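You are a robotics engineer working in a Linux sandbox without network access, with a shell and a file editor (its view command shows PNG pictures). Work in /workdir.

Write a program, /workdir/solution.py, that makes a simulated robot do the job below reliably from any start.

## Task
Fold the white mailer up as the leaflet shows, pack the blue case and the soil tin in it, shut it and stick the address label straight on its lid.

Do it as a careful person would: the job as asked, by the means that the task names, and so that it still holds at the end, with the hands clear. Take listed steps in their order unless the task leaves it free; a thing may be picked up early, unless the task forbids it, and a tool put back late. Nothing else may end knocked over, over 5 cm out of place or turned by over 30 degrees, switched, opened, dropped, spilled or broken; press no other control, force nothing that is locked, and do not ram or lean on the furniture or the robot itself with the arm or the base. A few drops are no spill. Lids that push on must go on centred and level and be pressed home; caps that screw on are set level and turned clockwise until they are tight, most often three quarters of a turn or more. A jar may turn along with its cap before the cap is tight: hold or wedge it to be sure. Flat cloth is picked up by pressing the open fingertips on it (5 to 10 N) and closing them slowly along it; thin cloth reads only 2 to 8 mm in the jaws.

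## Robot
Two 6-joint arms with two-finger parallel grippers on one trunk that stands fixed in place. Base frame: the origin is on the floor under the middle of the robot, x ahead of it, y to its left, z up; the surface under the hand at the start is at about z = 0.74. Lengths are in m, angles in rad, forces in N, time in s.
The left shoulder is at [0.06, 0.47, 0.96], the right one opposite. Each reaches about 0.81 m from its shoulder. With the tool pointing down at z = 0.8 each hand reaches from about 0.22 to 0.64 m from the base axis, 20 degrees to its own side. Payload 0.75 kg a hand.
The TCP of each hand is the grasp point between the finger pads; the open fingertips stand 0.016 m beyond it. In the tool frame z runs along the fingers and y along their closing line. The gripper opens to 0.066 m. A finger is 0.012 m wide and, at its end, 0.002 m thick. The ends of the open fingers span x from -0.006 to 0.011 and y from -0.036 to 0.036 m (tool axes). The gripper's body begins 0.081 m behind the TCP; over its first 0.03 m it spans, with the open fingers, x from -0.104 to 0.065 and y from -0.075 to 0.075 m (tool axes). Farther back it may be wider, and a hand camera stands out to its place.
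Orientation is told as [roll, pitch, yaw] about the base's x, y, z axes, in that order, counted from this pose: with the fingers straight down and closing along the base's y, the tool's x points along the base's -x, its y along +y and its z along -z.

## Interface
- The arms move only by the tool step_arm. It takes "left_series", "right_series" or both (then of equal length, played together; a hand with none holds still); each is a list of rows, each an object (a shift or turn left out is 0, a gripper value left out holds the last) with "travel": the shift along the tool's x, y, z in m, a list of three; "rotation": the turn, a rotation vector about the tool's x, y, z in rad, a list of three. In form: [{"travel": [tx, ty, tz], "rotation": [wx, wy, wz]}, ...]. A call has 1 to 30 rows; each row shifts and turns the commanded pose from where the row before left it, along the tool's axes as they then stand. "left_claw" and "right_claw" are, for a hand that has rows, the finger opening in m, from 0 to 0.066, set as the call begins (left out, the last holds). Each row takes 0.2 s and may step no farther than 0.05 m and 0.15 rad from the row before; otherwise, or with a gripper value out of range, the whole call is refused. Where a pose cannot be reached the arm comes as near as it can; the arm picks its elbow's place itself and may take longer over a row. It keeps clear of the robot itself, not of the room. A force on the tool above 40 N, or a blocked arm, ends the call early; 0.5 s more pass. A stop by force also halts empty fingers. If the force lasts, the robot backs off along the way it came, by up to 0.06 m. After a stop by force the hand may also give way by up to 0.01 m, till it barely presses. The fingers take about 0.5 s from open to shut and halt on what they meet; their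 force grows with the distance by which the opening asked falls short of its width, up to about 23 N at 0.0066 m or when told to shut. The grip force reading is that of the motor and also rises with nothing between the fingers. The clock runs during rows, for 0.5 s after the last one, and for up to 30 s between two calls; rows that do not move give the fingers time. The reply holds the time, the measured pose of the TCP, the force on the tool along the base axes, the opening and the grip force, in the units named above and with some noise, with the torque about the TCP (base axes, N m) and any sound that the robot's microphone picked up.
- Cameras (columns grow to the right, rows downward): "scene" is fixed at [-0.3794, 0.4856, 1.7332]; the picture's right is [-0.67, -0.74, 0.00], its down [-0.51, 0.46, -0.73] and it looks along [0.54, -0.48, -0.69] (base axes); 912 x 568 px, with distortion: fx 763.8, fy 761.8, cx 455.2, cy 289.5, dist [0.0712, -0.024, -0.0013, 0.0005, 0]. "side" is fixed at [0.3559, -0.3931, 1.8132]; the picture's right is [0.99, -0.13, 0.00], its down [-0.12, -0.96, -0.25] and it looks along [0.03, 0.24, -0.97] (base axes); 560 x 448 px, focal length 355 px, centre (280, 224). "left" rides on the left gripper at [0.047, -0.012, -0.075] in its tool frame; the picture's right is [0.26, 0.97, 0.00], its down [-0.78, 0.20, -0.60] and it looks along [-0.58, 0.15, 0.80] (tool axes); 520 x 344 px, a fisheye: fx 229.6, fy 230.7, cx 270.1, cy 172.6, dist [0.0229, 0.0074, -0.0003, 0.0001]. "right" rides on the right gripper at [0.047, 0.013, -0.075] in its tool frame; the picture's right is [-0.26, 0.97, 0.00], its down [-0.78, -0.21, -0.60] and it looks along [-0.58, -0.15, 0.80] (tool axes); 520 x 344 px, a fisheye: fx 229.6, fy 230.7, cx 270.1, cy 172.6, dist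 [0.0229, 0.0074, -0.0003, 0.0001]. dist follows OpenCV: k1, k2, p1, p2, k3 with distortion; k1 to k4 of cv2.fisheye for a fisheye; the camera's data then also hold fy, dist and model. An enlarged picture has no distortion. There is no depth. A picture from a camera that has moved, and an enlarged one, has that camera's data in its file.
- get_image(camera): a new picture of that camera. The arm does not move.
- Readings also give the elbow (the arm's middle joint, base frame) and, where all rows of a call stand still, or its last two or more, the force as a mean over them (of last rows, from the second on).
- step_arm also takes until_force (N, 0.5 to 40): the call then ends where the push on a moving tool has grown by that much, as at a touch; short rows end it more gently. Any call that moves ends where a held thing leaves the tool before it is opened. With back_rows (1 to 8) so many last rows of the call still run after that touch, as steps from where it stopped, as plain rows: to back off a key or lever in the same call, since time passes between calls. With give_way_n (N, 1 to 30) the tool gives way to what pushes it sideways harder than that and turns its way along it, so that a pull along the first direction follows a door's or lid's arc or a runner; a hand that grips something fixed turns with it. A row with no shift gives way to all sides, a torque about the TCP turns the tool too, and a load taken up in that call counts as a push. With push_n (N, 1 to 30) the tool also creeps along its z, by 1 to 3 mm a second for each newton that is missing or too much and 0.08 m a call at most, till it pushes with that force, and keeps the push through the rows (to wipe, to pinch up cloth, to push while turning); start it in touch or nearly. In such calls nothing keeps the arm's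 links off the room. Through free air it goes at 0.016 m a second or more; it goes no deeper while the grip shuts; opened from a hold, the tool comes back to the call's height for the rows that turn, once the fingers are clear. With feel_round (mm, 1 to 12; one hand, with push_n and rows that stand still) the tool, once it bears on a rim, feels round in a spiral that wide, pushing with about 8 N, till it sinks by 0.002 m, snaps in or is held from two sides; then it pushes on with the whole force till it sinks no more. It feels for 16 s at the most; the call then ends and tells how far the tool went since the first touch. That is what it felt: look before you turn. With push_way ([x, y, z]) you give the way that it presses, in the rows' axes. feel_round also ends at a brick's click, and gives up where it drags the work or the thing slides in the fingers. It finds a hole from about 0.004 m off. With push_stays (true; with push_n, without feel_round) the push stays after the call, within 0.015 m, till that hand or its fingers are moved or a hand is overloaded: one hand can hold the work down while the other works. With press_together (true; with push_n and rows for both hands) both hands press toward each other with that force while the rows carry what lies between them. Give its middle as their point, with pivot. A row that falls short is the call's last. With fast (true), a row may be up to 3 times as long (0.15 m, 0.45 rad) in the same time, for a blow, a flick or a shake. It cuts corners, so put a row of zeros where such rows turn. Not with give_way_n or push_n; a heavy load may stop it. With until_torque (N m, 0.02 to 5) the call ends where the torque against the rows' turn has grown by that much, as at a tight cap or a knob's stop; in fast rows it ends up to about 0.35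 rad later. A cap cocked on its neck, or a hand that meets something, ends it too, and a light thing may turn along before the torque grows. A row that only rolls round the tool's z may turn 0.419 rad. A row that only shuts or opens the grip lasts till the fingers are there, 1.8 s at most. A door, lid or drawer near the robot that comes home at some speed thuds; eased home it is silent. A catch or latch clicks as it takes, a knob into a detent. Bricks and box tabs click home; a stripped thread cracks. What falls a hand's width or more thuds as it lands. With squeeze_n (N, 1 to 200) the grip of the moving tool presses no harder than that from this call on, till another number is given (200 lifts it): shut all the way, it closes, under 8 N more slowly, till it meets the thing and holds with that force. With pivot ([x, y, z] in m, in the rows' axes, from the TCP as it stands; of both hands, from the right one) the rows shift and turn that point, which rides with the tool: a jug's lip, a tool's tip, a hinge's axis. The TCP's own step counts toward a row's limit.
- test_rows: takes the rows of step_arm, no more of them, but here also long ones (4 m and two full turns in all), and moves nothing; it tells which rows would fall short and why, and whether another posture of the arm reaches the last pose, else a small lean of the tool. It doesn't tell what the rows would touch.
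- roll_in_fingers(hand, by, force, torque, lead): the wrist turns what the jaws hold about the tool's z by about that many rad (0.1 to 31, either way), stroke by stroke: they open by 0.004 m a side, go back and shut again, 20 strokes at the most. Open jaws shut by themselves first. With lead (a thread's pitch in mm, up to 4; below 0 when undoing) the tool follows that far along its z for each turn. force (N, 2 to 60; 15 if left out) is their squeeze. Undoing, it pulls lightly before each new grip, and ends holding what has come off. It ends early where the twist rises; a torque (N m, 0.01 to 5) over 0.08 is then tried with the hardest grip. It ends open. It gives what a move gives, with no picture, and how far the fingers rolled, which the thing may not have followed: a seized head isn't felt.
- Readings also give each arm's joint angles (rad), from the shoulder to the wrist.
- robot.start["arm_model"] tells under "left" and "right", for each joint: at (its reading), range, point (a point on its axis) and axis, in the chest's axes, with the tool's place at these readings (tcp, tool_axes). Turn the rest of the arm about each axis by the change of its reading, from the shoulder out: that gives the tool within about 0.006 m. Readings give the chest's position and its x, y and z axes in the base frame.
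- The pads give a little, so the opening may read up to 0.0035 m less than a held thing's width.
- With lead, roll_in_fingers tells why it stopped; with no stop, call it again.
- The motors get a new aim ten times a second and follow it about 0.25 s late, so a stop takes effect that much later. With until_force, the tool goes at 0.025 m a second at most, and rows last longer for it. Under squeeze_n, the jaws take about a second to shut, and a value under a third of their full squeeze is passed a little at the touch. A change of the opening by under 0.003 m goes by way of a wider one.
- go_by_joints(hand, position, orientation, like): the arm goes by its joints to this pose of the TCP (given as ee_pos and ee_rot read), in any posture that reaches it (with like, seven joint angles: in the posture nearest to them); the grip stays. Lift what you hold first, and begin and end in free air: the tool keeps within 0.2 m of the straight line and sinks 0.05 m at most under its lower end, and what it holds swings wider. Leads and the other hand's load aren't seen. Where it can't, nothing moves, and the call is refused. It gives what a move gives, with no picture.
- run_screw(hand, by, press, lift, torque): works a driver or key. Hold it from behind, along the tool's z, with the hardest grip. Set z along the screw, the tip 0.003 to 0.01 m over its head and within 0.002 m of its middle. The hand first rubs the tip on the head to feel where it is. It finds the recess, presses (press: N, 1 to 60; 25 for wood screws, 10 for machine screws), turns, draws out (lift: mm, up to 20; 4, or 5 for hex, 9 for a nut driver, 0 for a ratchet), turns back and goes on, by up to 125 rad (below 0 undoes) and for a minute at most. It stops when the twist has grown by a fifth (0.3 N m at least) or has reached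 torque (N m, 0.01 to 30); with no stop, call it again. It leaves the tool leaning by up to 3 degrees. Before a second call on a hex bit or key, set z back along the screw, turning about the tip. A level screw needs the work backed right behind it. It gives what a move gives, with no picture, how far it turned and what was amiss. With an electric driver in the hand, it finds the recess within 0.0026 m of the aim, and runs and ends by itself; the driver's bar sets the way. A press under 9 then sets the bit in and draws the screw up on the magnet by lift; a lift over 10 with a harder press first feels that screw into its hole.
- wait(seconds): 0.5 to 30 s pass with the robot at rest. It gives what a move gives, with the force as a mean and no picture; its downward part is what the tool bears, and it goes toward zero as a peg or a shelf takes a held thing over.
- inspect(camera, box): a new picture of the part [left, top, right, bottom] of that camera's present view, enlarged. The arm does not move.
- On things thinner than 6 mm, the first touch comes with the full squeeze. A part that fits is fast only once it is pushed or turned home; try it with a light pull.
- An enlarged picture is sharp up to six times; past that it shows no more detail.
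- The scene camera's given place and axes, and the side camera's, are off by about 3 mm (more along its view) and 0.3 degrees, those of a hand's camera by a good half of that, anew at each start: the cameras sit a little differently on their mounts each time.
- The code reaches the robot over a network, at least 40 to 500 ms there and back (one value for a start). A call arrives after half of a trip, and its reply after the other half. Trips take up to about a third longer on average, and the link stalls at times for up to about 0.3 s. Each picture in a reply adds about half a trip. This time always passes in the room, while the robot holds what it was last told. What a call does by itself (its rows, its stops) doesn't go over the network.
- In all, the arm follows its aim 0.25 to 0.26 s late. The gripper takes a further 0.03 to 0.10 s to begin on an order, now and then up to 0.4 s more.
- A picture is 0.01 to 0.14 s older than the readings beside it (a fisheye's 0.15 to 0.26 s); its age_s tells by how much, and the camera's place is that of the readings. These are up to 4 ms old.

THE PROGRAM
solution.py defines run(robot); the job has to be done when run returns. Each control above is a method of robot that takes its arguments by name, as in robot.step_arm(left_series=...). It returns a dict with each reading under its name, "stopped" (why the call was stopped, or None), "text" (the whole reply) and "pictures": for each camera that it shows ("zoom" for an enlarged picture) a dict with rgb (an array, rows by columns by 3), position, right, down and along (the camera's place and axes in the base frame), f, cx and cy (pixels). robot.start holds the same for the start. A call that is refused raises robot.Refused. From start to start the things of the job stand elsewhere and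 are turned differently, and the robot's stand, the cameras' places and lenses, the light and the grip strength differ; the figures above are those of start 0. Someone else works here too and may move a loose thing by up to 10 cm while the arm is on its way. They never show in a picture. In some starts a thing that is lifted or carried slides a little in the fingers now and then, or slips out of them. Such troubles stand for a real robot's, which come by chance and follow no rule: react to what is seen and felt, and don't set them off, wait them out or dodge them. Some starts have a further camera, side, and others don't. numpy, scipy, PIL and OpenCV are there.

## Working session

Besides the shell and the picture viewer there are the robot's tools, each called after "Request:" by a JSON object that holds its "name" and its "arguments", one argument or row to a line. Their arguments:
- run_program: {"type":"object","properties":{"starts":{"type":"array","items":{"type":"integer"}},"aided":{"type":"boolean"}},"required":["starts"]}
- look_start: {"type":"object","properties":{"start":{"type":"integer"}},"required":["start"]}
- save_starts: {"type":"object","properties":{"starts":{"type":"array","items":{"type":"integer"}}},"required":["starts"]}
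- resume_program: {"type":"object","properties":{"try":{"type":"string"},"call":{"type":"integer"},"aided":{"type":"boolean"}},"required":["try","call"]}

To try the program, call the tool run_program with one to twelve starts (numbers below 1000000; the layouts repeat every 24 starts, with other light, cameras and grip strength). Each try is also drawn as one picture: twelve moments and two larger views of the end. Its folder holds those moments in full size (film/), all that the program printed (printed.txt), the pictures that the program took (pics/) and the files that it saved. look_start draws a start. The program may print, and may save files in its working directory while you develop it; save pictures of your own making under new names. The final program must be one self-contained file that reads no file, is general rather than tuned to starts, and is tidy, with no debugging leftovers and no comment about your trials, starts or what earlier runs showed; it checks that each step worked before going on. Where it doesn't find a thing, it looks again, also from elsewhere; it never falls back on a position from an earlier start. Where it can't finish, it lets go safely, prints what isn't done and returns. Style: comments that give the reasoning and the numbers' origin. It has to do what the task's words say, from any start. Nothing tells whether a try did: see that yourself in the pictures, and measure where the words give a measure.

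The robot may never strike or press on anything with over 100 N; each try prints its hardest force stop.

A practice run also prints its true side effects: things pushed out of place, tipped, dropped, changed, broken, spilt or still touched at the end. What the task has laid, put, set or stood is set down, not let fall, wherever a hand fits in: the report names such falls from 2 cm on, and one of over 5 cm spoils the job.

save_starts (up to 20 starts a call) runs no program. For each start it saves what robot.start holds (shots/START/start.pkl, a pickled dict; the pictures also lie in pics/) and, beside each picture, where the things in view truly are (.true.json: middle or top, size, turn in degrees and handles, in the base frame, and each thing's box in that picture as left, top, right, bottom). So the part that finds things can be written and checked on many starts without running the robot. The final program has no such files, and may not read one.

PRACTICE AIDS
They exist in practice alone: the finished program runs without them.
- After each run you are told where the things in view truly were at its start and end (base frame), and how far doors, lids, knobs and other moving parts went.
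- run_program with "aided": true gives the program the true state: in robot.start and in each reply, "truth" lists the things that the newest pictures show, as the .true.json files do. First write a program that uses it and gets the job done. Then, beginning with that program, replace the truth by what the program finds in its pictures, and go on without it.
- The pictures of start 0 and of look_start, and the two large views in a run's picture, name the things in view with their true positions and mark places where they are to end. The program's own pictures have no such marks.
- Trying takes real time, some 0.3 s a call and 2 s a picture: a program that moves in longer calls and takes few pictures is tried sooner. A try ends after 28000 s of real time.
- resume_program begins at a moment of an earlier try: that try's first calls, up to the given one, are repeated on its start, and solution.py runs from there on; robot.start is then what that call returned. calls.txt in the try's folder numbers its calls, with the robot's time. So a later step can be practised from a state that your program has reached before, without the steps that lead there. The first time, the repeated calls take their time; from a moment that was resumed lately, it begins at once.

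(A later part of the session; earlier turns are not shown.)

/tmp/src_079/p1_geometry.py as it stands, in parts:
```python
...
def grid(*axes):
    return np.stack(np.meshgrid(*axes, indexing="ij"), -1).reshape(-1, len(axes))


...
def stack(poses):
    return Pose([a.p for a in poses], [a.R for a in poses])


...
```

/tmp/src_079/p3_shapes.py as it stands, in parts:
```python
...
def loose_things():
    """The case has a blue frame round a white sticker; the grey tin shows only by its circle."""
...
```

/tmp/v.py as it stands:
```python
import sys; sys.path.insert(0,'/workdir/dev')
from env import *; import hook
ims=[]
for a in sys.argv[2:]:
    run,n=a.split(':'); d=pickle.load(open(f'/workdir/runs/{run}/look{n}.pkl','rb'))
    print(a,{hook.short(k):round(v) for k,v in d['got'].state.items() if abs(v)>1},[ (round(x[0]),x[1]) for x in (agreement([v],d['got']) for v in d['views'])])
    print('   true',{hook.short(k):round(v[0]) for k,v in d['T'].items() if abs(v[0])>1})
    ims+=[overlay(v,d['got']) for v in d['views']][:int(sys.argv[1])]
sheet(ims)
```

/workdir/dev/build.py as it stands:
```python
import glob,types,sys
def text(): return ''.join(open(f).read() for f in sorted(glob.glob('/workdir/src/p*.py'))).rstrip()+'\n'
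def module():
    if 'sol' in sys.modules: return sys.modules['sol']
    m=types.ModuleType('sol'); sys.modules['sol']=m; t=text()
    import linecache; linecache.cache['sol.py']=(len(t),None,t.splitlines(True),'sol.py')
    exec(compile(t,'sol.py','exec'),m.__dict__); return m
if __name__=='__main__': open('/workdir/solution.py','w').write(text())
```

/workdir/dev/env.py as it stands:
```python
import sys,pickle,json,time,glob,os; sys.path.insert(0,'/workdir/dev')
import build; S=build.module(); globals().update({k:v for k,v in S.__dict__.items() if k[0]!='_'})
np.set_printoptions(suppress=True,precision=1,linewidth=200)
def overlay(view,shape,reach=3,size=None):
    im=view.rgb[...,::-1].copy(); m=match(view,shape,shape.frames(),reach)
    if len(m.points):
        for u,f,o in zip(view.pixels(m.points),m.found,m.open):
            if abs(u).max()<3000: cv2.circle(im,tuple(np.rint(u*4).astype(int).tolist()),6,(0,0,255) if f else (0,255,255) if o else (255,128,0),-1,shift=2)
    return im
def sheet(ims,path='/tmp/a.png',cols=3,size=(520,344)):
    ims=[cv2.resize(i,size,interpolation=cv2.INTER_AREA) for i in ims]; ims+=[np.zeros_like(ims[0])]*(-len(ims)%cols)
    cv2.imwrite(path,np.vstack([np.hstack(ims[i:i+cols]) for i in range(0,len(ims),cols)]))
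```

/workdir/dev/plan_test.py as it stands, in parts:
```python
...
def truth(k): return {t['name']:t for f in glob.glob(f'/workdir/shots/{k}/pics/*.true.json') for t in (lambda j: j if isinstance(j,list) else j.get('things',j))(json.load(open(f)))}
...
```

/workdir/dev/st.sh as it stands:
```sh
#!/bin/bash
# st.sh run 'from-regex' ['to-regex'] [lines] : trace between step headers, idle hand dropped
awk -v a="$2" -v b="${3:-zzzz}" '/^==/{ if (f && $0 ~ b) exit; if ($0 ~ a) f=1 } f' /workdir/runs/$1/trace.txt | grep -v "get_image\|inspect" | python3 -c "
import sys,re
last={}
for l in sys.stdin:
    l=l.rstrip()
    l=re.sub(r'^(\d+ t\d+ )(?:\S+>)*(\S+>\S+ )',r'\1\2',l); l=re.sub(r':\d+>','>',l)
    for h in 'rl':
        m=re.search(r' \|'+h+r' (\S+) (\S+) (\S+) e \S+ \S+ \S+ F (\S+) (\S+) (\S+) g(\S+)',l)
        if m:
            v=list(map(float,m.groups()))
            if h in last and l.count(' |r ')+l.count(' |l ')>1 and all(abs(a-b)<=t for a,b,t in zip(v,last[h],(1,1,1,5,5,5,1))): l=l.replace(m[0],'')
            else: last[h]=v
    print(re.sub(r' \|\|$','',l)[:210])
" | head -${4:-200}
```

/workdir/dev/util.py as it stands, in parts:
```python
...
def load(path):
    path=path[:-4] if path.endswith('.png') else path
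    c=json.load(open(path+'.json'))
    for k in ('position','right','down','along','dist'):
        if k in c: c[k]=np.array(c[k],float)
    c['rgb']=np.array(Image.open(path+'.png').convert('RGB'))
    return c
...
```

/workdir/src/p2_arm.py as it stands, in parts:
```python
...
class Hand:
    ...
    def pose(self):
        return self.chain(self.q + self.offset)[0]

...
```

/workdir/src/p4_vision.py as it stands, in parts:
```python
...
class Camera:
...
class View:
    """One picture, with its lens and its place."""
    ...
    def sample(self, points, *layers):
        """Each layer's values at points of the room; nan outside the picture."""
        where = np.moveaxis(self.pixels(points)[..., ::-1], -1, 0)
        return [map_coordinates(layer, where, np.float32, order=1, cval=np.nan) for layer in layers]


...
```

View /tmp/a1.png

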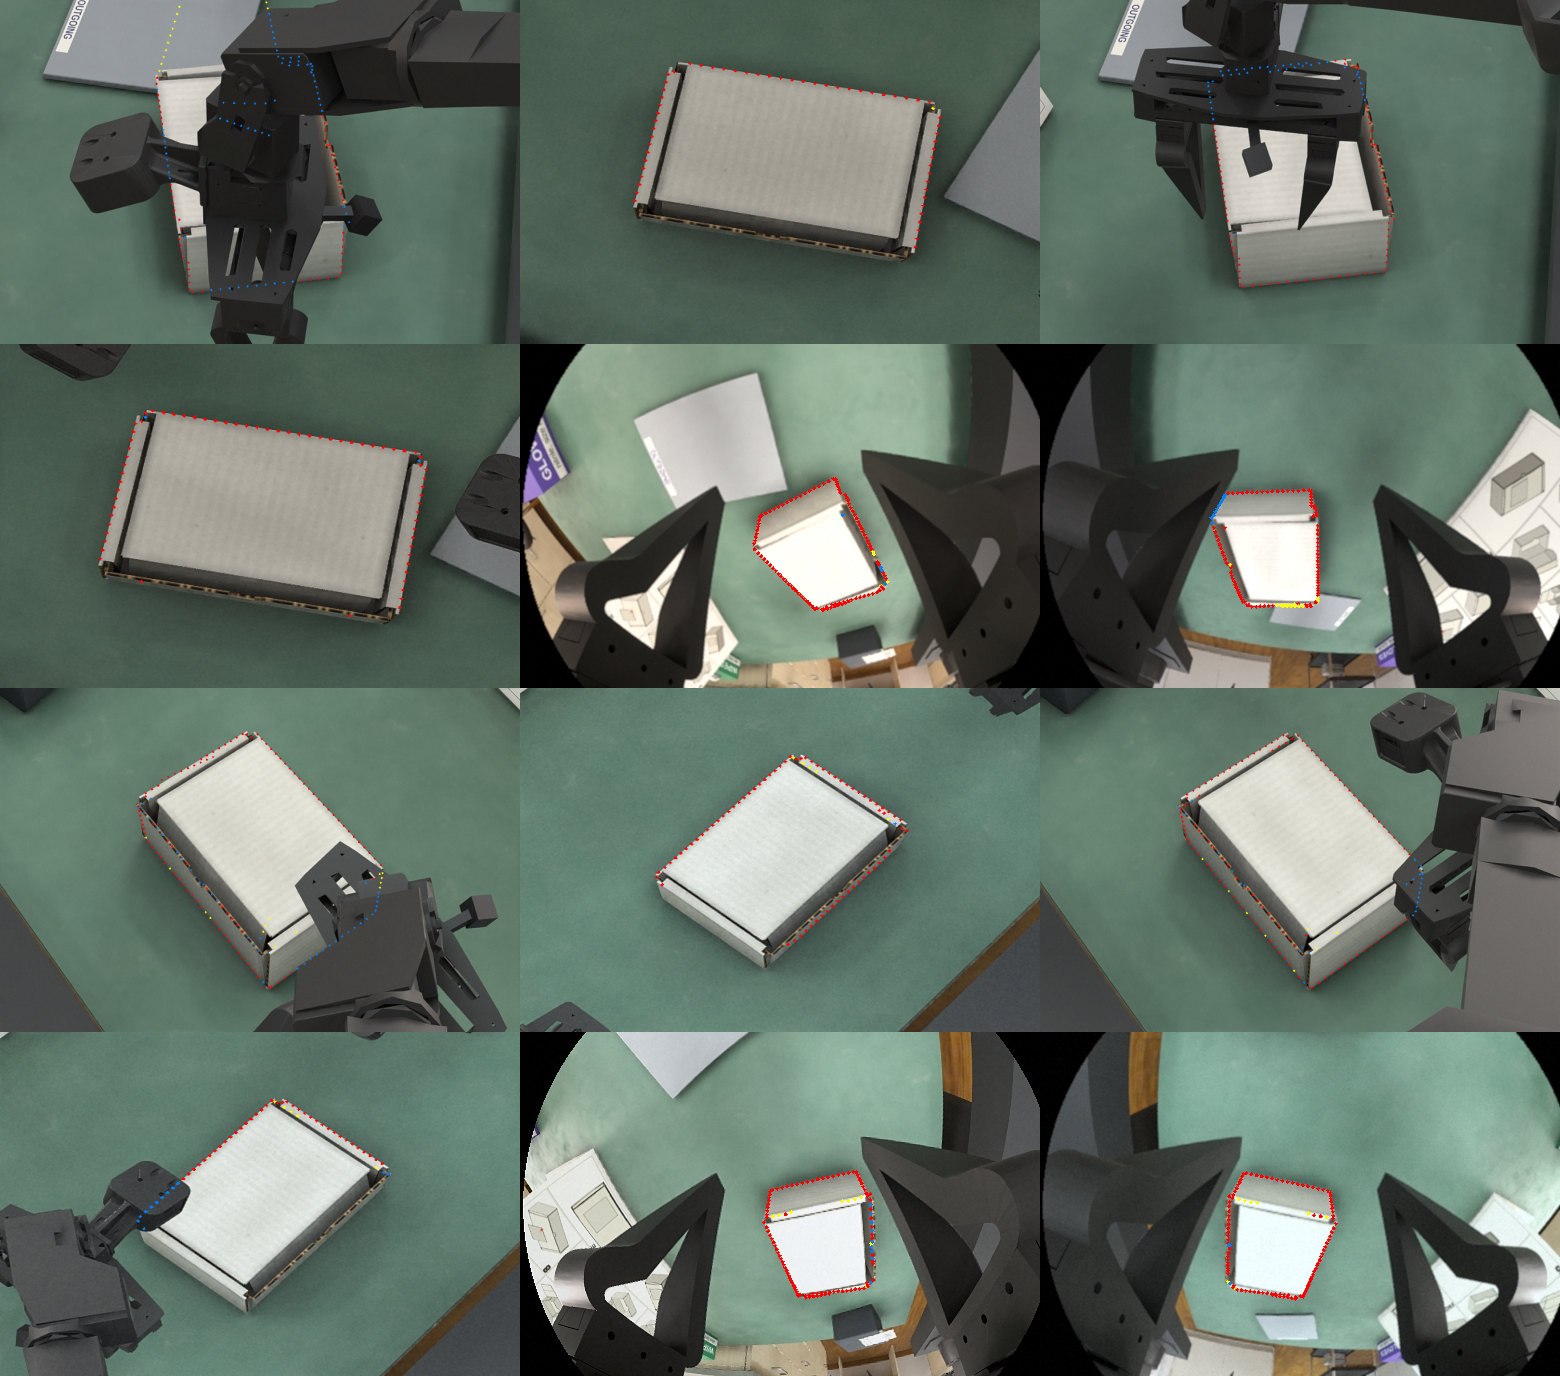

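View /tmp/a.png

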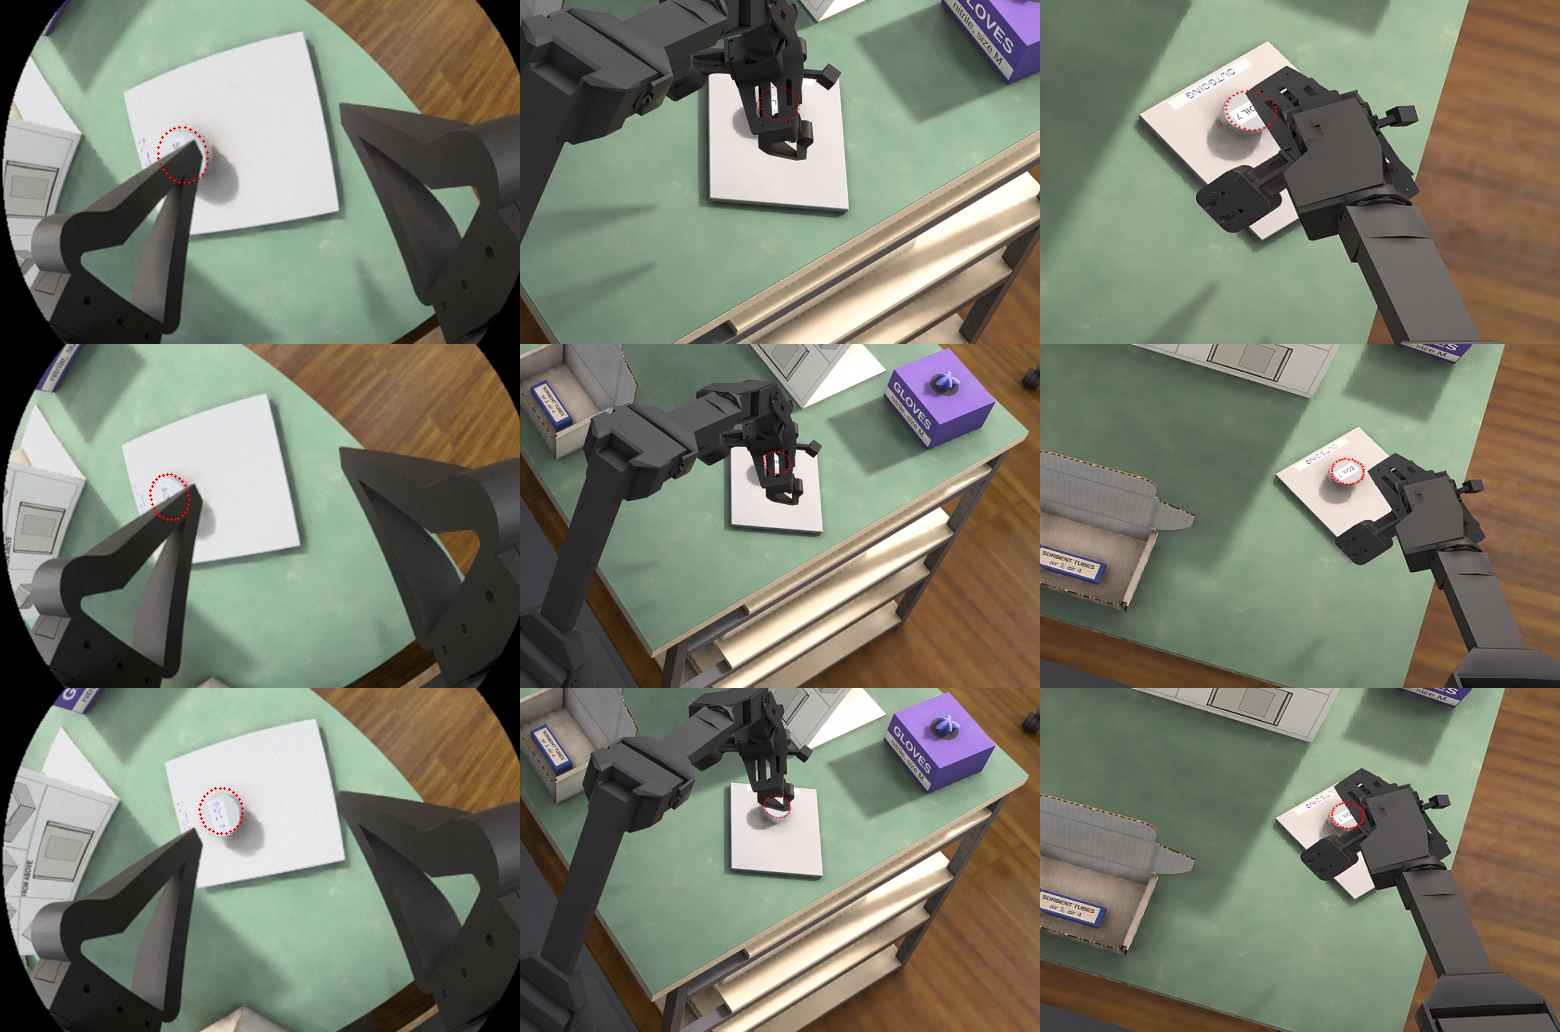

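```bash
cd /workdir; cat > /tmp/tin.py <<'EOF'
import sys; sys.path.insert(0,'/workdir/dev')
from env import *; import hook
from plan_test import truth
cell,half=1.5,18
def maps(v,c,span,z,variant):
    axis=cell*np.arange(-int(span/cell)-half,int(span/cell)+half+1)
    plane=grid(c[0]+axis,c[1]+axis,[z]).reshape(len(axis),len(axis),3)
    pixel=np.linalg.norm(v.pose().p-plane[len(axis)//2,len(axis)//2])/v.lens['f']
    names,eps,blur=variant; F=0; N=0
    for n,wt in names:
        layer=cv2.GaussianBlur(v.layers[n],(0,0),max(blur*cell/pixel,.3))
        sl=wt*np.nan_to_num(np.tensordot([1,1j],np.gradient(v.sample(plane,layer)[0]),1)); F=F+sl**2; N=N+abs(sl)**2
    f=F/(np.sqrt(N)+eps)**2
    pts,nor=(loose_things()[1].outline@[1,1j]).T; dr=np.zeros((2*half+1,)*2,complex)
    np.add.at(dr,tuple(np.rint(np.array([pts.real,pts.imag])/cell+half).astype(int)),nor**2)
    T=cv2.GaussianBlur(np.stack([dr.real,dr.imag],-1).astype(np.float32),(0,0),.6)/len(pts)
    M=cv2.matchTemplate(np.stack([f.real,f.imag],-1).astype(np.float32),T,cv2.TM_CCORR); a=axis[half:-half]
    return M,np.hypot(a[:,None],a[None])
V={'now':([('grey',1)],.03,.5),'e.015':([('grey',1)],.015,.5),'e.008':([('grey',1)],.008,.5),'gb.015':([('grey',1),('blue',2)],.015,.5),'gb.008':([('grey',1),('blue',2)],.008,.7),'gb.004':([('grey',1),('blue',2)],.004,.7)}
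sets=[]
for f in sorted(glob.glob('/workdir/runs/08[2-9]*/find*.pkl')):
    d=pickle.load(open(f,'rb'))
    if d['thing'].name!='soil tin' or 'soil tin' not in d['things']: continue
    c=1e3*np.array(d['things']['soil tin']['centre'])-TABLE+9*Z; W=d['views']
    n=len(W)//3 if len(W)>6 else len(W)
    sets.append((f[14:],W[-n:],c))
for k in range(24):
    st=pickle.load(open(f'/workdir/shots/{k}/start.pkl','rb')); c=1e3*np.array(truth(k)['soil tin']['centre'])-TABLE+9*Z
    sets.append((f'shot{k}',[View(p,Camera()) for n,p in st['pictures'].items() if n in('scene','side')],c))
print(' '*26,list(V))
for name,W,c in sets:
    o=f'{name[:24]:24s} {len(W)}'
    for var in V.values():
        ms=[maps(v,c,140,c[2],var) for v in W]; R=ms[0][1]; M=np.sort([m for m,_ in ms],0)[-2:].mean(0)
        o+=f' | {M[R<9].max():.2f} {M[R>16].max():.2f}'
    print(o)
EOF
python /tmp/tin.py
```

```text
                           ['now', 'e.015', 'e.008', 'gb.015', 'gb.008', 'gb.004']
082_start14/find240.pkl  6 | 0.76 0.42 | 0.84 0.46 | 0.88 0.49 | 0.84 0.47 | 0.89 0.52 | 0.92 0.54
082_start14/find244.pkl  3 | 0.69 0.32 | 0.76 0.40 | 0.79 0.46 | 0.76 0.41 | 0.83 0.47 | 0.85 0.51
082_start14/find264.pkl  3 | 0.59 0.27 | 0.65 0.34 | 0.68 0.40 | 0.65 0.35 | 0.70 0.43 | 0.73 0.48
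084_start20/find496.pkl  6 | 0.75 0.38 | 0.83 0.44 | 0.87 0.47 | 0.83 0.44 | 0.89 0.51 | 0.92 0.53
084_start20/find501.pkl  3 | 0.78 0.33 | 0.86 0.43 | 0.90 0.49 | 0.86 0.43 | 0.91 0.49 | 0.94 0.53
084_start20/find524.pkl  3 | 0.72 0.30 | 0.77 0.37 | 0.81 0.42 | 0.79 0.38 | 0.83 0.44 | 0.85 0.47
084_start6/find527.pkl   6 | 0.83 0.49 | 0.89 0.58 | 0.92 0.64 | 0.89 0.59 | 0.93 0.64 | 0.95 0.68
084_start6/find532.pkl   3 | 0.63 0.30 | 0.71 0.34 | 0.75 0.40 | 0.74 0.34 | 0.80 0.40 | 0.83 0.44
084_start6/find553.pkl   3 | 0.53 0.27 | 0.58 0.32 | 0.61 0.35 | 0.58 0.33 | 0.63 0.36 | 0.65 0.39
085_start0/find797.pkl   3 | 0.72 0.26 | 0.80 0.29 | 0.84 0.32 | 0.82 0.30 | 0.88 0.35 | 0.91 0.37
085_start0/find801.pkl   3 | 0.68 0.28 | 0.74 0.35 | 0.77 0.40 | 0.74 0.36 | 0.79 0.41 | 0.81 0.45
085_start0/find824.pkl   3 | 0.65 0.29 | 0.71 0.36 | 0.75 0.40 | 0.73 0.35 | 0.77 0.40 | 0.79 0.44
085_start13/find438.pkl  3 | 0.77 0.27 | 0.84 0.36 | 0.88 0.43 | 0.85 0.37 | 0.90 0.44 | 0.93 0.49
085_start13/find443.pkl  3 | 0.65 0.27 | 0.73 0.31 | 0.78 0.35 | 0.74 0.31 | 0.79 0.38 | 0.82 0.42
085_start13/find468.pkl  3 | 0.53 0.29 | 0.58 0.34 | 0.60 0.36 | 0.59 0.39 | 0.62 0.40 | 0.65 0.42
085_start14/find386.pkl  3 | 0.76 0.24 | 0.83 0.31 | 0.87 0.36 | 0.84 0.31 | 0.89 0.37 | 0.91 0.41
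085_start14/find390.pkl  3 | 0.70 0.30 | 0.76 0.38 | 0.79 0.44 | 0.76 0.38 | 0.80 0.44 | 0.82 0.49
085_start14/find414.pkl  3 | 0.55 0.31 | 0.61 0.39 | 0.64 0.45 | 0.61 0.40 | 0.66 0.47 | 0.68 0.51
085_start3/find416.pkl   3 | 0.42 0.34 | 0.47 0.39 | 0.50 0.44 | 0.48 0.40 | 0.54 0.46 | 0.59 0.49
085_start3/find431.pkl   3 | 0.42 0.34 | 0.46 0.39 | 0.49 0.43 | 0.48 0.40 | 0.53 0.46 | 0.57 0.49
085_start3/find446.pkl   3 | 0.43 0.34 | 0.47 0.38 | 0.50 0.41 | 0.49 0.38 | 0.55 0.44 | 0.60 0.48
085_start3/find454.pkl   6 | 0.44 0.55 | 0.54 0.61 | 0.60 0.64 | 0.60 0.61 | 0.68 0.65 | 0.74 0.67
085_start3/find476.pkl   3 | 0.49 0.27 | 0.54 0.33 | 0.56 0.37 | 0.58 0.33 | 0.60 0.38 | 0.62 0.41
shot0                    2 | 0.64 0.27 | 0.71 0.33 | 0.75 0.37 | 0.72 0.39 | 0.76 0.41 | 0.78 0.44
shot1                    2 | 0.40 0.31 | 0.44 0.35 | 0.47 0.39 | 0.45 0.39 | 0.48 0.42 | 0.49 0.44
shot2                    2 | 0.75 0.41 | 0.85 0.46 | 0.90 0.50 | 0.85 0.47 | 0.90 0.52 | 0.93 0.57
shot3                    2 | 0.31 0.31 | 0.38 0.38 | 0.43 0.43 | 0.44 0.38 | 0.51 0.45 | 0.57 0.49
shot4                    2 | 0.63 0.27 | 0.73 0.34 | 0.80 0.38 | 0.75 0.35 | 0.82 0.39 | 0.87 0.43
shot5                    2 | 0.45 0.24 | 0.53 0.29 | 0.58 0.32 | 0.53 0.32 | 0.58 0.36 | 0.61 0.40
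shot6                    2 | 0.41 0.24 | 0.47 0.27 | 0.51 0.29 | 0.47 0.27 | 0.52 0.30 | 0.56 0.32
shot7                    2 | 0.38 0.27 | 0.43 0.31 | 0.46 0.35 | 0.43 0.36 | 0.47 0.39 | 0.49 0.41
shot8                    2 | 0.57 0.25 | 0.64 0.34 | 0.69 0.40 | 0.64 0.34 | 0.70 0.39 | 0.74 0.44
shot9                    2 | 0.61 0.35 | 0.67 0.38 | 0.70 0.40 | 0.67 0.43 | 0.71 0.46 | 0.73 0.47
shot10                   2 | 0.60 0.29 | 0.68 0.34 | 0.73 0.38 | 0.69 0.38 | 0.74 0.41 | 0.77 0.44
shot11                   2 | 0.37 0.30 | 0.42 0.33 | 0.44 0.35 | 0.42 0.35 | 0.44 0.38 | 0.45 0.40
shot12                   2 | 0.47 0.26 | 0.55 0.31 | 0.61 0.34 | 0.56 0.38 | 0.63 0.40 | 0.68 0.42
shot13                   2 | 0.34 0.22 | 0.37 0.25 | 0.39 0.28 | 0.38 0.26 | 0.40 0.30 | 0.41 0.34
shot14                   2 | 0.53 0.28 | 0.61 0.32 | 0.65 0.35 | 0.61 0.35 | 0.66 0.38 | 0.69 0.40
shot15                   2 | 0.51 0.28 | 0.59 0.35 | 0.65 0.39 | 0.60 0.37 | 0.67 0.41 | 0.71 0.45
shot16                   2 | 0.63 0.27 | 0.74 0.32 | 0.80 0.35 | 0.74 0.35 | 0.81 0.38 | 0.85 0.40
shot17                   2 | 0.37 0.40 | 0.40 0.47 | 0.41 0.52 | 0.40 0.47 | 0.42 0.52 | 0.43 0.55
shot18                   2 | 0.46 0.23 | 0.50 0.30 | 0.53 0.35 | 0.51 0.32 | 0.55 0.34 | 0.58 0.37
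shot19                   2 | 0.61 0.28 | 0.70 0.34 | 0.75 0.38 | 0.71 0.39 | 0.77 0.43 | 0.81 0.46
shot20                   2 | 0.59 0.25 | 0.68 0.31 | 0.73 0.35 | 0.68 0.32 | 0.75 0.36 | 0.78 0.39
shot21                   2 | 0.56 0.32 | 0.64 0.38 | 0.68 0.41 | 0.64 0.36 | 0.68 0.39 | 0.71 0.41
shot22                   2 | 0.50 0.26 | 0.57 0.31 | 0.60 0.34 | 0.57 0.38 | 0.61 0.41 | 0.64 0.43
shot23                   2 | 0.57 0.27 | 0.66 0.33 | 0.72 0.36 | 0.67 0.33 | 0.74 0.37 | 0.78 0.39
```

```bash
cd /workdir; dev/st.sh 085_start14 'lift the front wall' 'fold the front wall' 40 | cut -c1-190 | tail -22; grep -n -B4 -A3 'passed its limit' runs/085_start3/trace.txt | cut -c1-220
```

```text
   LOOK 376 -21 -90 err [ 0.  -0.3  0.6] agree 258/318 cpu 0.2
156 t232 withdraw>fly:936 |r 210 21 168 e 0 1 -2 F -2 4 0 g27.8
== 156 t232 slid to 376 -21 -90 cpu 5
   way 0
157 t235 approach>fly:936 |l -37 -87 43 e 5 2 2 F -3 -2 0 g66.0
   LOOK 375 -21 -90 err [-0.9 -0.2  0.2] agree 190/260 cpu 0.2
160 t237 approach>arrive:902 |l -41 -88 40 e 1 1 -1 F 4 2 -2 g66.0
161 t238 approach>arrive:906 |l -44 -88 40 e -2 0 -1 F 3 2 -2 g66.0
162 t239 approach>arrive:906 |l -41 -89 42 e 1 0 1 F 1 0 -2 g66.0
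163 t240 prise:1111 |l -42 -89 6 e 0 -1 1 F 1 0 1 g66.0
164 t241 prise:1112 |l -43 -90 2 e -1 -2 1 F -6 -3 25 g65.8
165 t243 prise:1113 |l -43 -88 2 e -1 -5 1 F -6 -5 24 g58.0 || box 375 -24 -89 lBE=85
166 t245 prise:1114 |l -44 -84 16 e -2 -5 -2 F 4 4 2 g54.3 || box 377 -25 -90 FW=6
   >> stopped in row 6 (left hand): the force on the tool passed its limit at 40 N (the readings are from after the stop); the commanded pose is now the measured one
167 t246 prise>take_aim:944 |r 212 22 169 e 0 0 0 F 0 0 0 g27.8
168 t247 prise>take_aim:944 |l -44 -84 17 e 0 0 0 F 0 1 0 g54.9
   SETBACK stopped in row 6 (left hand): the force on the tool passed its limit at 40 N (the readings are from after the stop); the commanded pose is now the measured one
169 t248 back_off>let_go:1348 |l -42 -85 19 e 2 -1 2 F 1 0 2 g65.5 || box 379 -26 -91
170 t250 back_off>let_go:1349 |l -43 -58 67 e -1 1 2 F -5 -3 0 g65.8
171 t256 back_off>fly:936 |r 329 -46 191 e 0 1 1 F 0 2 -1 g27.8
172 t260 back_off>fly:936 |l -372 -44 190 e 0 -1 0 F 2 2 0 g65.8
   LOOK 379 -23 -91 err [ 0.5 -0.2  0.3] FW=4(6) agree 500/521 cpu 0.3
429-361 t534 roll_second:1373>roll:1322>tuck_in:1305 |r 89 -11 13 e 1 2 0 F -2 3 -1 g8.3 |l -94 -16 37 e -3 0 -1 F -1 -1 1 g8.5 ||
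430-362 t537 roll_second:1373>roll:1322>tuck_in:1306 |r 89 -11 7 e 0 1 -1 F -4 2 23 g9.1 |l -93 -16 37 e -2 -1 -1 F -2 0 1 g8.5 || rI=100 rR=81
431-   >> heard: click, click
432-363 t538 roll_second:1373>roll:1322>tuck_in:1307 |r 92 -13 3 e 3 0 -7 F 2 0 2 g16.8 |l -92 -17 37 e -2 -1 -1 F 1 1 0 g8.5 || box 352 9 -90
433:   >> stopped in row 2 (right hand): the force on the tool passed its limit at 40 N (the readings are from after the stop); the commanded pose is now the measured one
434-364 t538 roll:1322>tuck_in:1307>take_aim:944 |r 92 -14 3 e 0 0 0 F 0 0 0 g17.1 |l -92 -17 37 e -1 -1 -1 F 1 0 2 g8.5 ||
435-365 t539 roll:1322>tuck_in:1307>take_aim:944 |l -92 -17 38 e 0 0 1 F -2 -1 1 g8.5 ||
436-366 t540 roll_second:1373>roll:1325 |r 92 -13 8 e 0 0 1 F -1 1 -2 g65.4 |l -93 -17 37 e -1 0 0 F 1 1 9 g8.5 ||
```

```bash
cd /workdir; grep -h 'prise:1114' runs/085_start*/trace.txt | grep -v take_aim | cut -d'|' -f2,4- | cut -c1-90 | head -24; dev/st.sh 085_start0 'lift the right back ear' 'lift the right side wall' 400 | grep -E 'slide:[0-9]+ |SETBACK|>>|==' | cut -c1-170 | awk 'NR%3!=0 || /SETBACK|>>|==/' | head -70
```

```text
r 108 85 20 e 1 -3 -1 F 3 -8 21 g55.1 | box 366 -52 -59 rBE=37
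r 179 -2 19 e 1 -2 0 F 4 -5 20 g57.8 | box 367 -48 -59 rR=9 rI=29
r -112 79 20 e -5 -8 -1 F -5 1 7 g51.7 | box 291 -112 -90 lBE=36
l -179 0 20 e -1 0 1 F -5 -3 19 g58.5 | lI=28 lR=10
r 44 -86 19 e 2 -7 0 F 4 -9 23 g55.4 | FW=35
l 111 82 21 e 4 -6 1 F 4 1 11 g54.2 | rBE=37
r 179 0 19 e 1 0 0 F 5 -3 17 g57.8 | rR=8 rI=30
l -108 81 21 e -1 -7 1 F -5 -4 23 g56.9 | box 296 108 -88 lBE=40
l -179 -2 20 e -1 -2 1 F -2 -1 21 g57.1 | lI=31 lR=7
l -41 -84 20 e 1 -4 1 F -1 -7 28 g54.6 | FW=36
r 107 82 21 e 0 -6 1 F 6 -5 20 g57.2 | rBE=41
r 179 0 20 e 1 0 1 F 3 -2 18 g58.2 | rI=29 rR=9
l -109 82 20 e -2 -6 0 F -6 -5 18 g55.6 | lBE=39
l -180 0 19 e -2 0 0 F -5 -1 17 g55.1 | lR=4 lI=33
l -44 -84 16 e -2 -5 -2 F 4 4 2 g54.3 | box 377 -25 -90 FW=6
r 108 82 19 e 1 -6 -1 F 6 -6 21 g56.3 | rBE=39
r 180 -3 18 e 3 -3 -1 F 5 -2 16 g56.3 | rI=31 rR=6
l -108 81 20 e -1 -7 -1 F -5 -4 18 g56.8 | lBE=40
l -180 1 19 e -2 1 0 F -5 -1 17 g55.8 | lR=6 lI=32
l -45 -83 18 e -3 -4 -1 F -2 -5 24 g54.6 | FW=35
== 41 t71 lift the right back ear
52 t97 make_room>slide:1880 |r -142 22 4 e -3 4 -1 F 3 -3 7 g19.7 |l 20 187 5 e 6 2 0 F -4 2 6 g20.4 || box 439 -109 40
54 t100 make_room>slide:1884 |r -143 24 62 e -1 1 -2 F -1 1 -2 g19.7 |l 21 188 62 e 0 2 -3 F 1 0 -2 g19.7
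66 t112 make_room>slide:1880 |r -150 71 4 e -1 -1 -1 F -6 -8 17 g20.1 |l 92 223 5 e -4 1 0 F -7 7 21 g20.1 || box 431 -129 16
68 t114 make_room>slide:1884 |r -148 73 64 e 2 2 0 F -1 0 -1 g19.7 |l 97 219 62 e 3 -2 -2 F 0 0 -1 g19.7
81 t130 make_room>slide:1880 |r -84 -24 4 e 0 0 1 F 7 -2 10 g20.1 |l 163 225 4 e 6 6 0 F -9 6 17 g20.4 || box 412 -108 -21
83 t132 make_room>slide:1884 |r -85 -23 62 e -1 1 -2 F -1 0 -2 g19.7 |l 161 225 61 e -2 1 -3 F 2 -1 0 g19.7
96 t146 make_room>slide:1880 |r 128 -16 3 e 3 -4 0 F 6 6 11 g19.0 |l 26 260 4 e 0 3 0 F -9 1 14 g20.1 || box 402 -103 -29
98 t148 make_room>slide:1884 |r 126 -17 60 e -2 -1 -3 F 0 0 -2 g19.7 |l 26 259 62 e 0 -2 -2 F 0 0 -2 g19.7
113 t162 make_room>slide:1880 |r 113 -14 4 e 7 -1 1 F 8 5 10 g18.7 |l 5 193 4 e -2 2 0 F -6 -4 16 g20.4 || box 391 -89 -35
115 t165 make_room>slide:1884 |r 103 -15 63 e -5 0 -1 F 0 1 -2 g19.7 |l 0 191 62 e -5 -2 -2 F 2 1 -1 g19.7 || box 389 -88 -36
130 t179 make_room>slide:1880 |r 131 -7 4 e 5 -2 1 F 7 6 8 g18.7 || box 388 -87 -37
132 t181 make_room>slide:1884 |r 126 -4 60 e -5 3 -3 F -1 0 -2 g19.7 |l 1 187 63 e 0 -1 -1 F 1 -1 -2 g19.7
147 t195 make_room>slide:1880 |r 132 -6 4 e 4 -2 0 F 8 7 8 g19.0 |l 3 186 4 e 0 2 0 F -6 -1 17 g20.1 || box 385 -85 -38
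149 t197 make_room>slide:1884 |r 128 -3 61 e -4 2 -2 F 0 0 -2 g19.7 |l 2 185 66 e 0 -2 2 F 0 1 -1 g19.7
163 t210 make_room>slide:1880 |r 135 -2 3 e 4 -1 0 F 7 6 9 g19.0
165 t212 make_room>slide:1884 |r 132 -2 63 e -4 0 0 F 0 0 -2 g19.7 |l -2 186 63 e -2 -1 -1 F 0 0 -1 g19.7 || box 383 -84 -38
180 t226 make_room>slide:1880 |r 103 1 4 e 4 -1 1 F 7 2 8 g20.1 |l 2 206 4 e 0 0 0 F -3 -7 18 g20.4 || box 375 -51 -46
182 t228 make_room>slide:1884 |r 100 3 64 e -3 2 1 F 0 0 -1 g19.7 |l 1 208 61 e -1 1 -3 F 0 1 -2 g19.7 || box 374 -48 -47
195 t242 make_room>slide:1880 |r -24 -107 5 e 4 -2 0 F 5 4 9 g19.7 |l -141 1 5 e -3 -7 0 F -6 -7 21 g20.4 || box 372 -53 -51
197 t245 make_room>slide:1884 |r -27 -107 67 e -2 -1 3 F 1 -1 -2 g19.7 |l -141 7 64 e 0 5 0 F 0 0 -2 g19.7 || box 372 -53 -52
   SETBACK the mailer will not slide to its place
== 204 t253 lift the right back ear #2
214 t273 make_room>slide:1880 |r -17 -102 5 e 4 0 0 F 5 5 8 g20.4 |l -144 -2 5 e -3 -3 0 F -8 -1 22 g20.1
215 t274 make_room>slide:1882 |r -18 -103 4 e 6 0 0 F 10 -4 19 g20.1
230 t288 make_room>slide:1880 |r -13 -99 5 e 6 2 0 F 7 6 9 g19.7 |l -143 -2 5 e -2 -3 0 F -6 -3 20 g20.1
231 t289 make_room>slide:1882 |r -17 -101 5 e 8 3 0 F 6 5 11 g19.0
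244 t301 make_room>slide:1880 |r -12 -99 5 e 5 1 0 F 5 4 7 g20.1 |l -141 -4 5 e -1 -4 0 F -5 -3 19 g19.7
245 t302 make_room>slide:1882 |r -19 -100 5 e 3 1 0 F 4 2 8 g20.4
260 t316 make_room>slide:1880 |r -9 -97 5 e 6 2 0 F 5 5 9 g19.4 || box 367 -55 -55
261 t317 make_room>slide:1882 |r -15 -101 5 e 7 1 0 F 6 6 10 g19.7
274 t329 make_room>slide:1880 |r -8 -95 5 e 6 3 0 F 5 6 10 g19.4
275 t330 make_room>slide:1882 |r -14 -100 5 e 6 1 0 F 6 6 9 g19.0
289 t343 make_room>slide:1880 |r -7 -95 5 e 5 1 0 F 6 6 10 g19.4
290 t344 make_room>slide:1882 |r -7 -95 4 e 10 3 0 F 13 -5 22 g19.4
304 t356 make_room>slide:1880 |r -4 -93 5 e 7 2 0 F 4 4 10 g19.7
305 t358 make_room>slide:1882 |r -9 -93 5 e 9 5 0 F 10 -2 19 g20.4 || box 364 -57 -57
319 t370 make_room>slide:1880 |r -3 -94 5 e 7 1 0 F 6 5 12 g19.4
320 t372 make_room>slide:1882 |r -4 -94 5 e 15 2 0 F 16 -8 26 g19.4
334 t384 make_room>slide:1880 |r -14 -95 5 e 15 5 0 F 6 3 7 g20.1 |l -142 0 4 e -1 -13 0 F -4 -9 17 g20.4 || box 362 -57 -59
   >> right hand out of reach, approached as far as the arm can: row 4 (row 4: the arm would meet the robot's body; short by 0.004 m and 0.035 rad)
   SETBACK right hand out of reach, approached as far as the arm can: row 4 (row 4: the arm would meet the robot's body; short by 0.004 m and 0.035 rad)
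== 344 t398 lift the right back ear #3
```

```bash
cd /workdir; sed -n '/^218 /,/^233 /p' runs/085_start0/trace.txt | cut -c1-170;  sed -n '/^124 /,/^134 /p' runs/085_start0/trace.txt | cut -c1-170; ls runs/085_start0/look2[2-4]*; python /tmp/v.py 3 085_start0:$(ls runs/085_start0/look22* | head -1 | grep -oE '[0-9]+\.pkl' | cut -d. -f1) 085_start0:$(ls runs/085_start0/look13* | head -1 | grep -oE '[0-9]+\.pkl' | cut -d. -f1) >/dev/null
```

```text
218 get_image right
219 get_image left
   LOOK 373 -54 -53 err [-0.   0.1  0.5] agree 205/218 cpu 0.3
220 t278 slide:1865>approach:1019>fly:936 |r -5 -88 64 e 0 0 0 F 1 -3 0 g19.7 ||
221 t279 slide:1865>approach:1019>fly:936 |l -140 -4 64 e -2 -1 0 F 2 0 -2 g19.7 ||
222 inspect scene
223 get_image right
224 get_image left
   LOOK 373 -54 -53 err [-0.   0.1  0.5] agree 240/255 cpu 0.3
225 t281 slide:1865>approach:1023>arrive:902 |r -4 -88 66 e 1 1 1 F 0 3 -1 g19.7 |l -137 -3 63 e 1 0 -2 F -3 1 1 g19.7 ||
226 t282 slide:1865>approach:1023>arrive:906 |l -138 -4 63 e 0 -1 -1 F 3 -1 0 g19.7 ||
227 t283 slide:1865>approach:1023>arrive:906 |l -139 -2 65 e -1 1 0 F 3 -1 -2 g19.7 ||
228 t284 make_room:1907>slide:1872>press:1061 |r -8 -89 14 e -3 0 1 F 0 1 1 g19.7 |l -140 -3 12 e -2 0 -1 F 0 0 1 g19.7 ||
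229 t286 make_room:1907>slide:1872>press:1062 |r -5 -93 4 e 0 -4 -1 F 0 -4 20 g19.4 |l -143 -2 4 e -5 2 0 F -13 4 23 g19.7 ||
230 t288 make_room:1907>slide:1880 |r -13 -99 5 e 6 2 0 F 7 6 9 g19.7 |l -143 -2 5 e -2 -3 0 F -6 -3 20 g20.1 ||
231 t289 make_room:1907>slide:1882 |r -17 -101 5 e 8 3 0 F 6 5 11 g19.0 |l -143 -2 5 e -4 -6 0 F -5 -4 19 g20.1 ||
232 t291 make_room:1907>slide:1884 |r -19 -103 64 e -2 -2 -1 F 0 0 -2 g19.7 |l -141 -2 66 e 1 1 2 F 1 0 -2 g19.7 || box 369 -55 -54
233 inspect scene
124 t171 slide:1865>approach:1023>arrive:902 |r 141 5 65 e 1 1 0 F -1 -4 -1 g19.7 |l 2 184 67 e -2 -2 2 F -5 0 0 g19.7 ||
125 t172 slide:1865>approach:1023>arrive:906 |l 3 184 66 e 0 -1 1 F -5 -1 1 g19.7 ||
126 t173 slide:1865>approach:1023>arrive:906 |r 139 6 64 e -1 1 -1 F 2 5 -1 g19.7 |l 3 185 65 e 0 -1 1 F -4 -1 1 g19.7 ||
127 t174 make_room:1907>slide:1872>press:1061 |r 140 2 13 e 0 -2 0 F 1 1 1 g19.7 |l 3 186 14 e -1 1 2 F 1 0 0 g19.7 ||
128 t176 make_room:1907>slide:1872>press:1062 |r 139 -1 3 e 0 -6 -2 F -3 -11 19 g19.7 |l 1 188 4 e -3 3 -1 F -8 1 19 g19.7 ||
129 t177 make_room:1907>slide:1872>press:1066 |r 139 -1 3 e 0 -6 0 F -4 -12 20 g19.4 |l 1 188 4 e -3 3 0 F -12 1 20 g19.7 ||
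130 t179 make_room:1907>slide:1880 |r 131 -7 4 e 5 -2 1 F 7 6 8 g18.7 |l 1 187 4 e -1 2 0 F -7 0 18 g20.1 || box 388 -87 -37
131 t180 make_room:1907>slide:1882 |r 131 -7 3 e 10 -4 0 F 4 -6 18 g19.0 |l 1 187 4 e -2 5 0 F -7 2 19 g20.1 ||
132 t181 make_room:1907>slide:1884 |r 126 -4 60 e -5 3 -3 F -1 0 -2 g19.7 |l 1 187 63 e 0 -1 -1 F 1 -1 -2 g19.7 ||
133 inspect scene
134 get_image right
runs/085_start0/look224.pkl
runs/085_start0/look235.pkl
runs/085_start0/look240.pkl
runs/085_start0/look249.pkl
```

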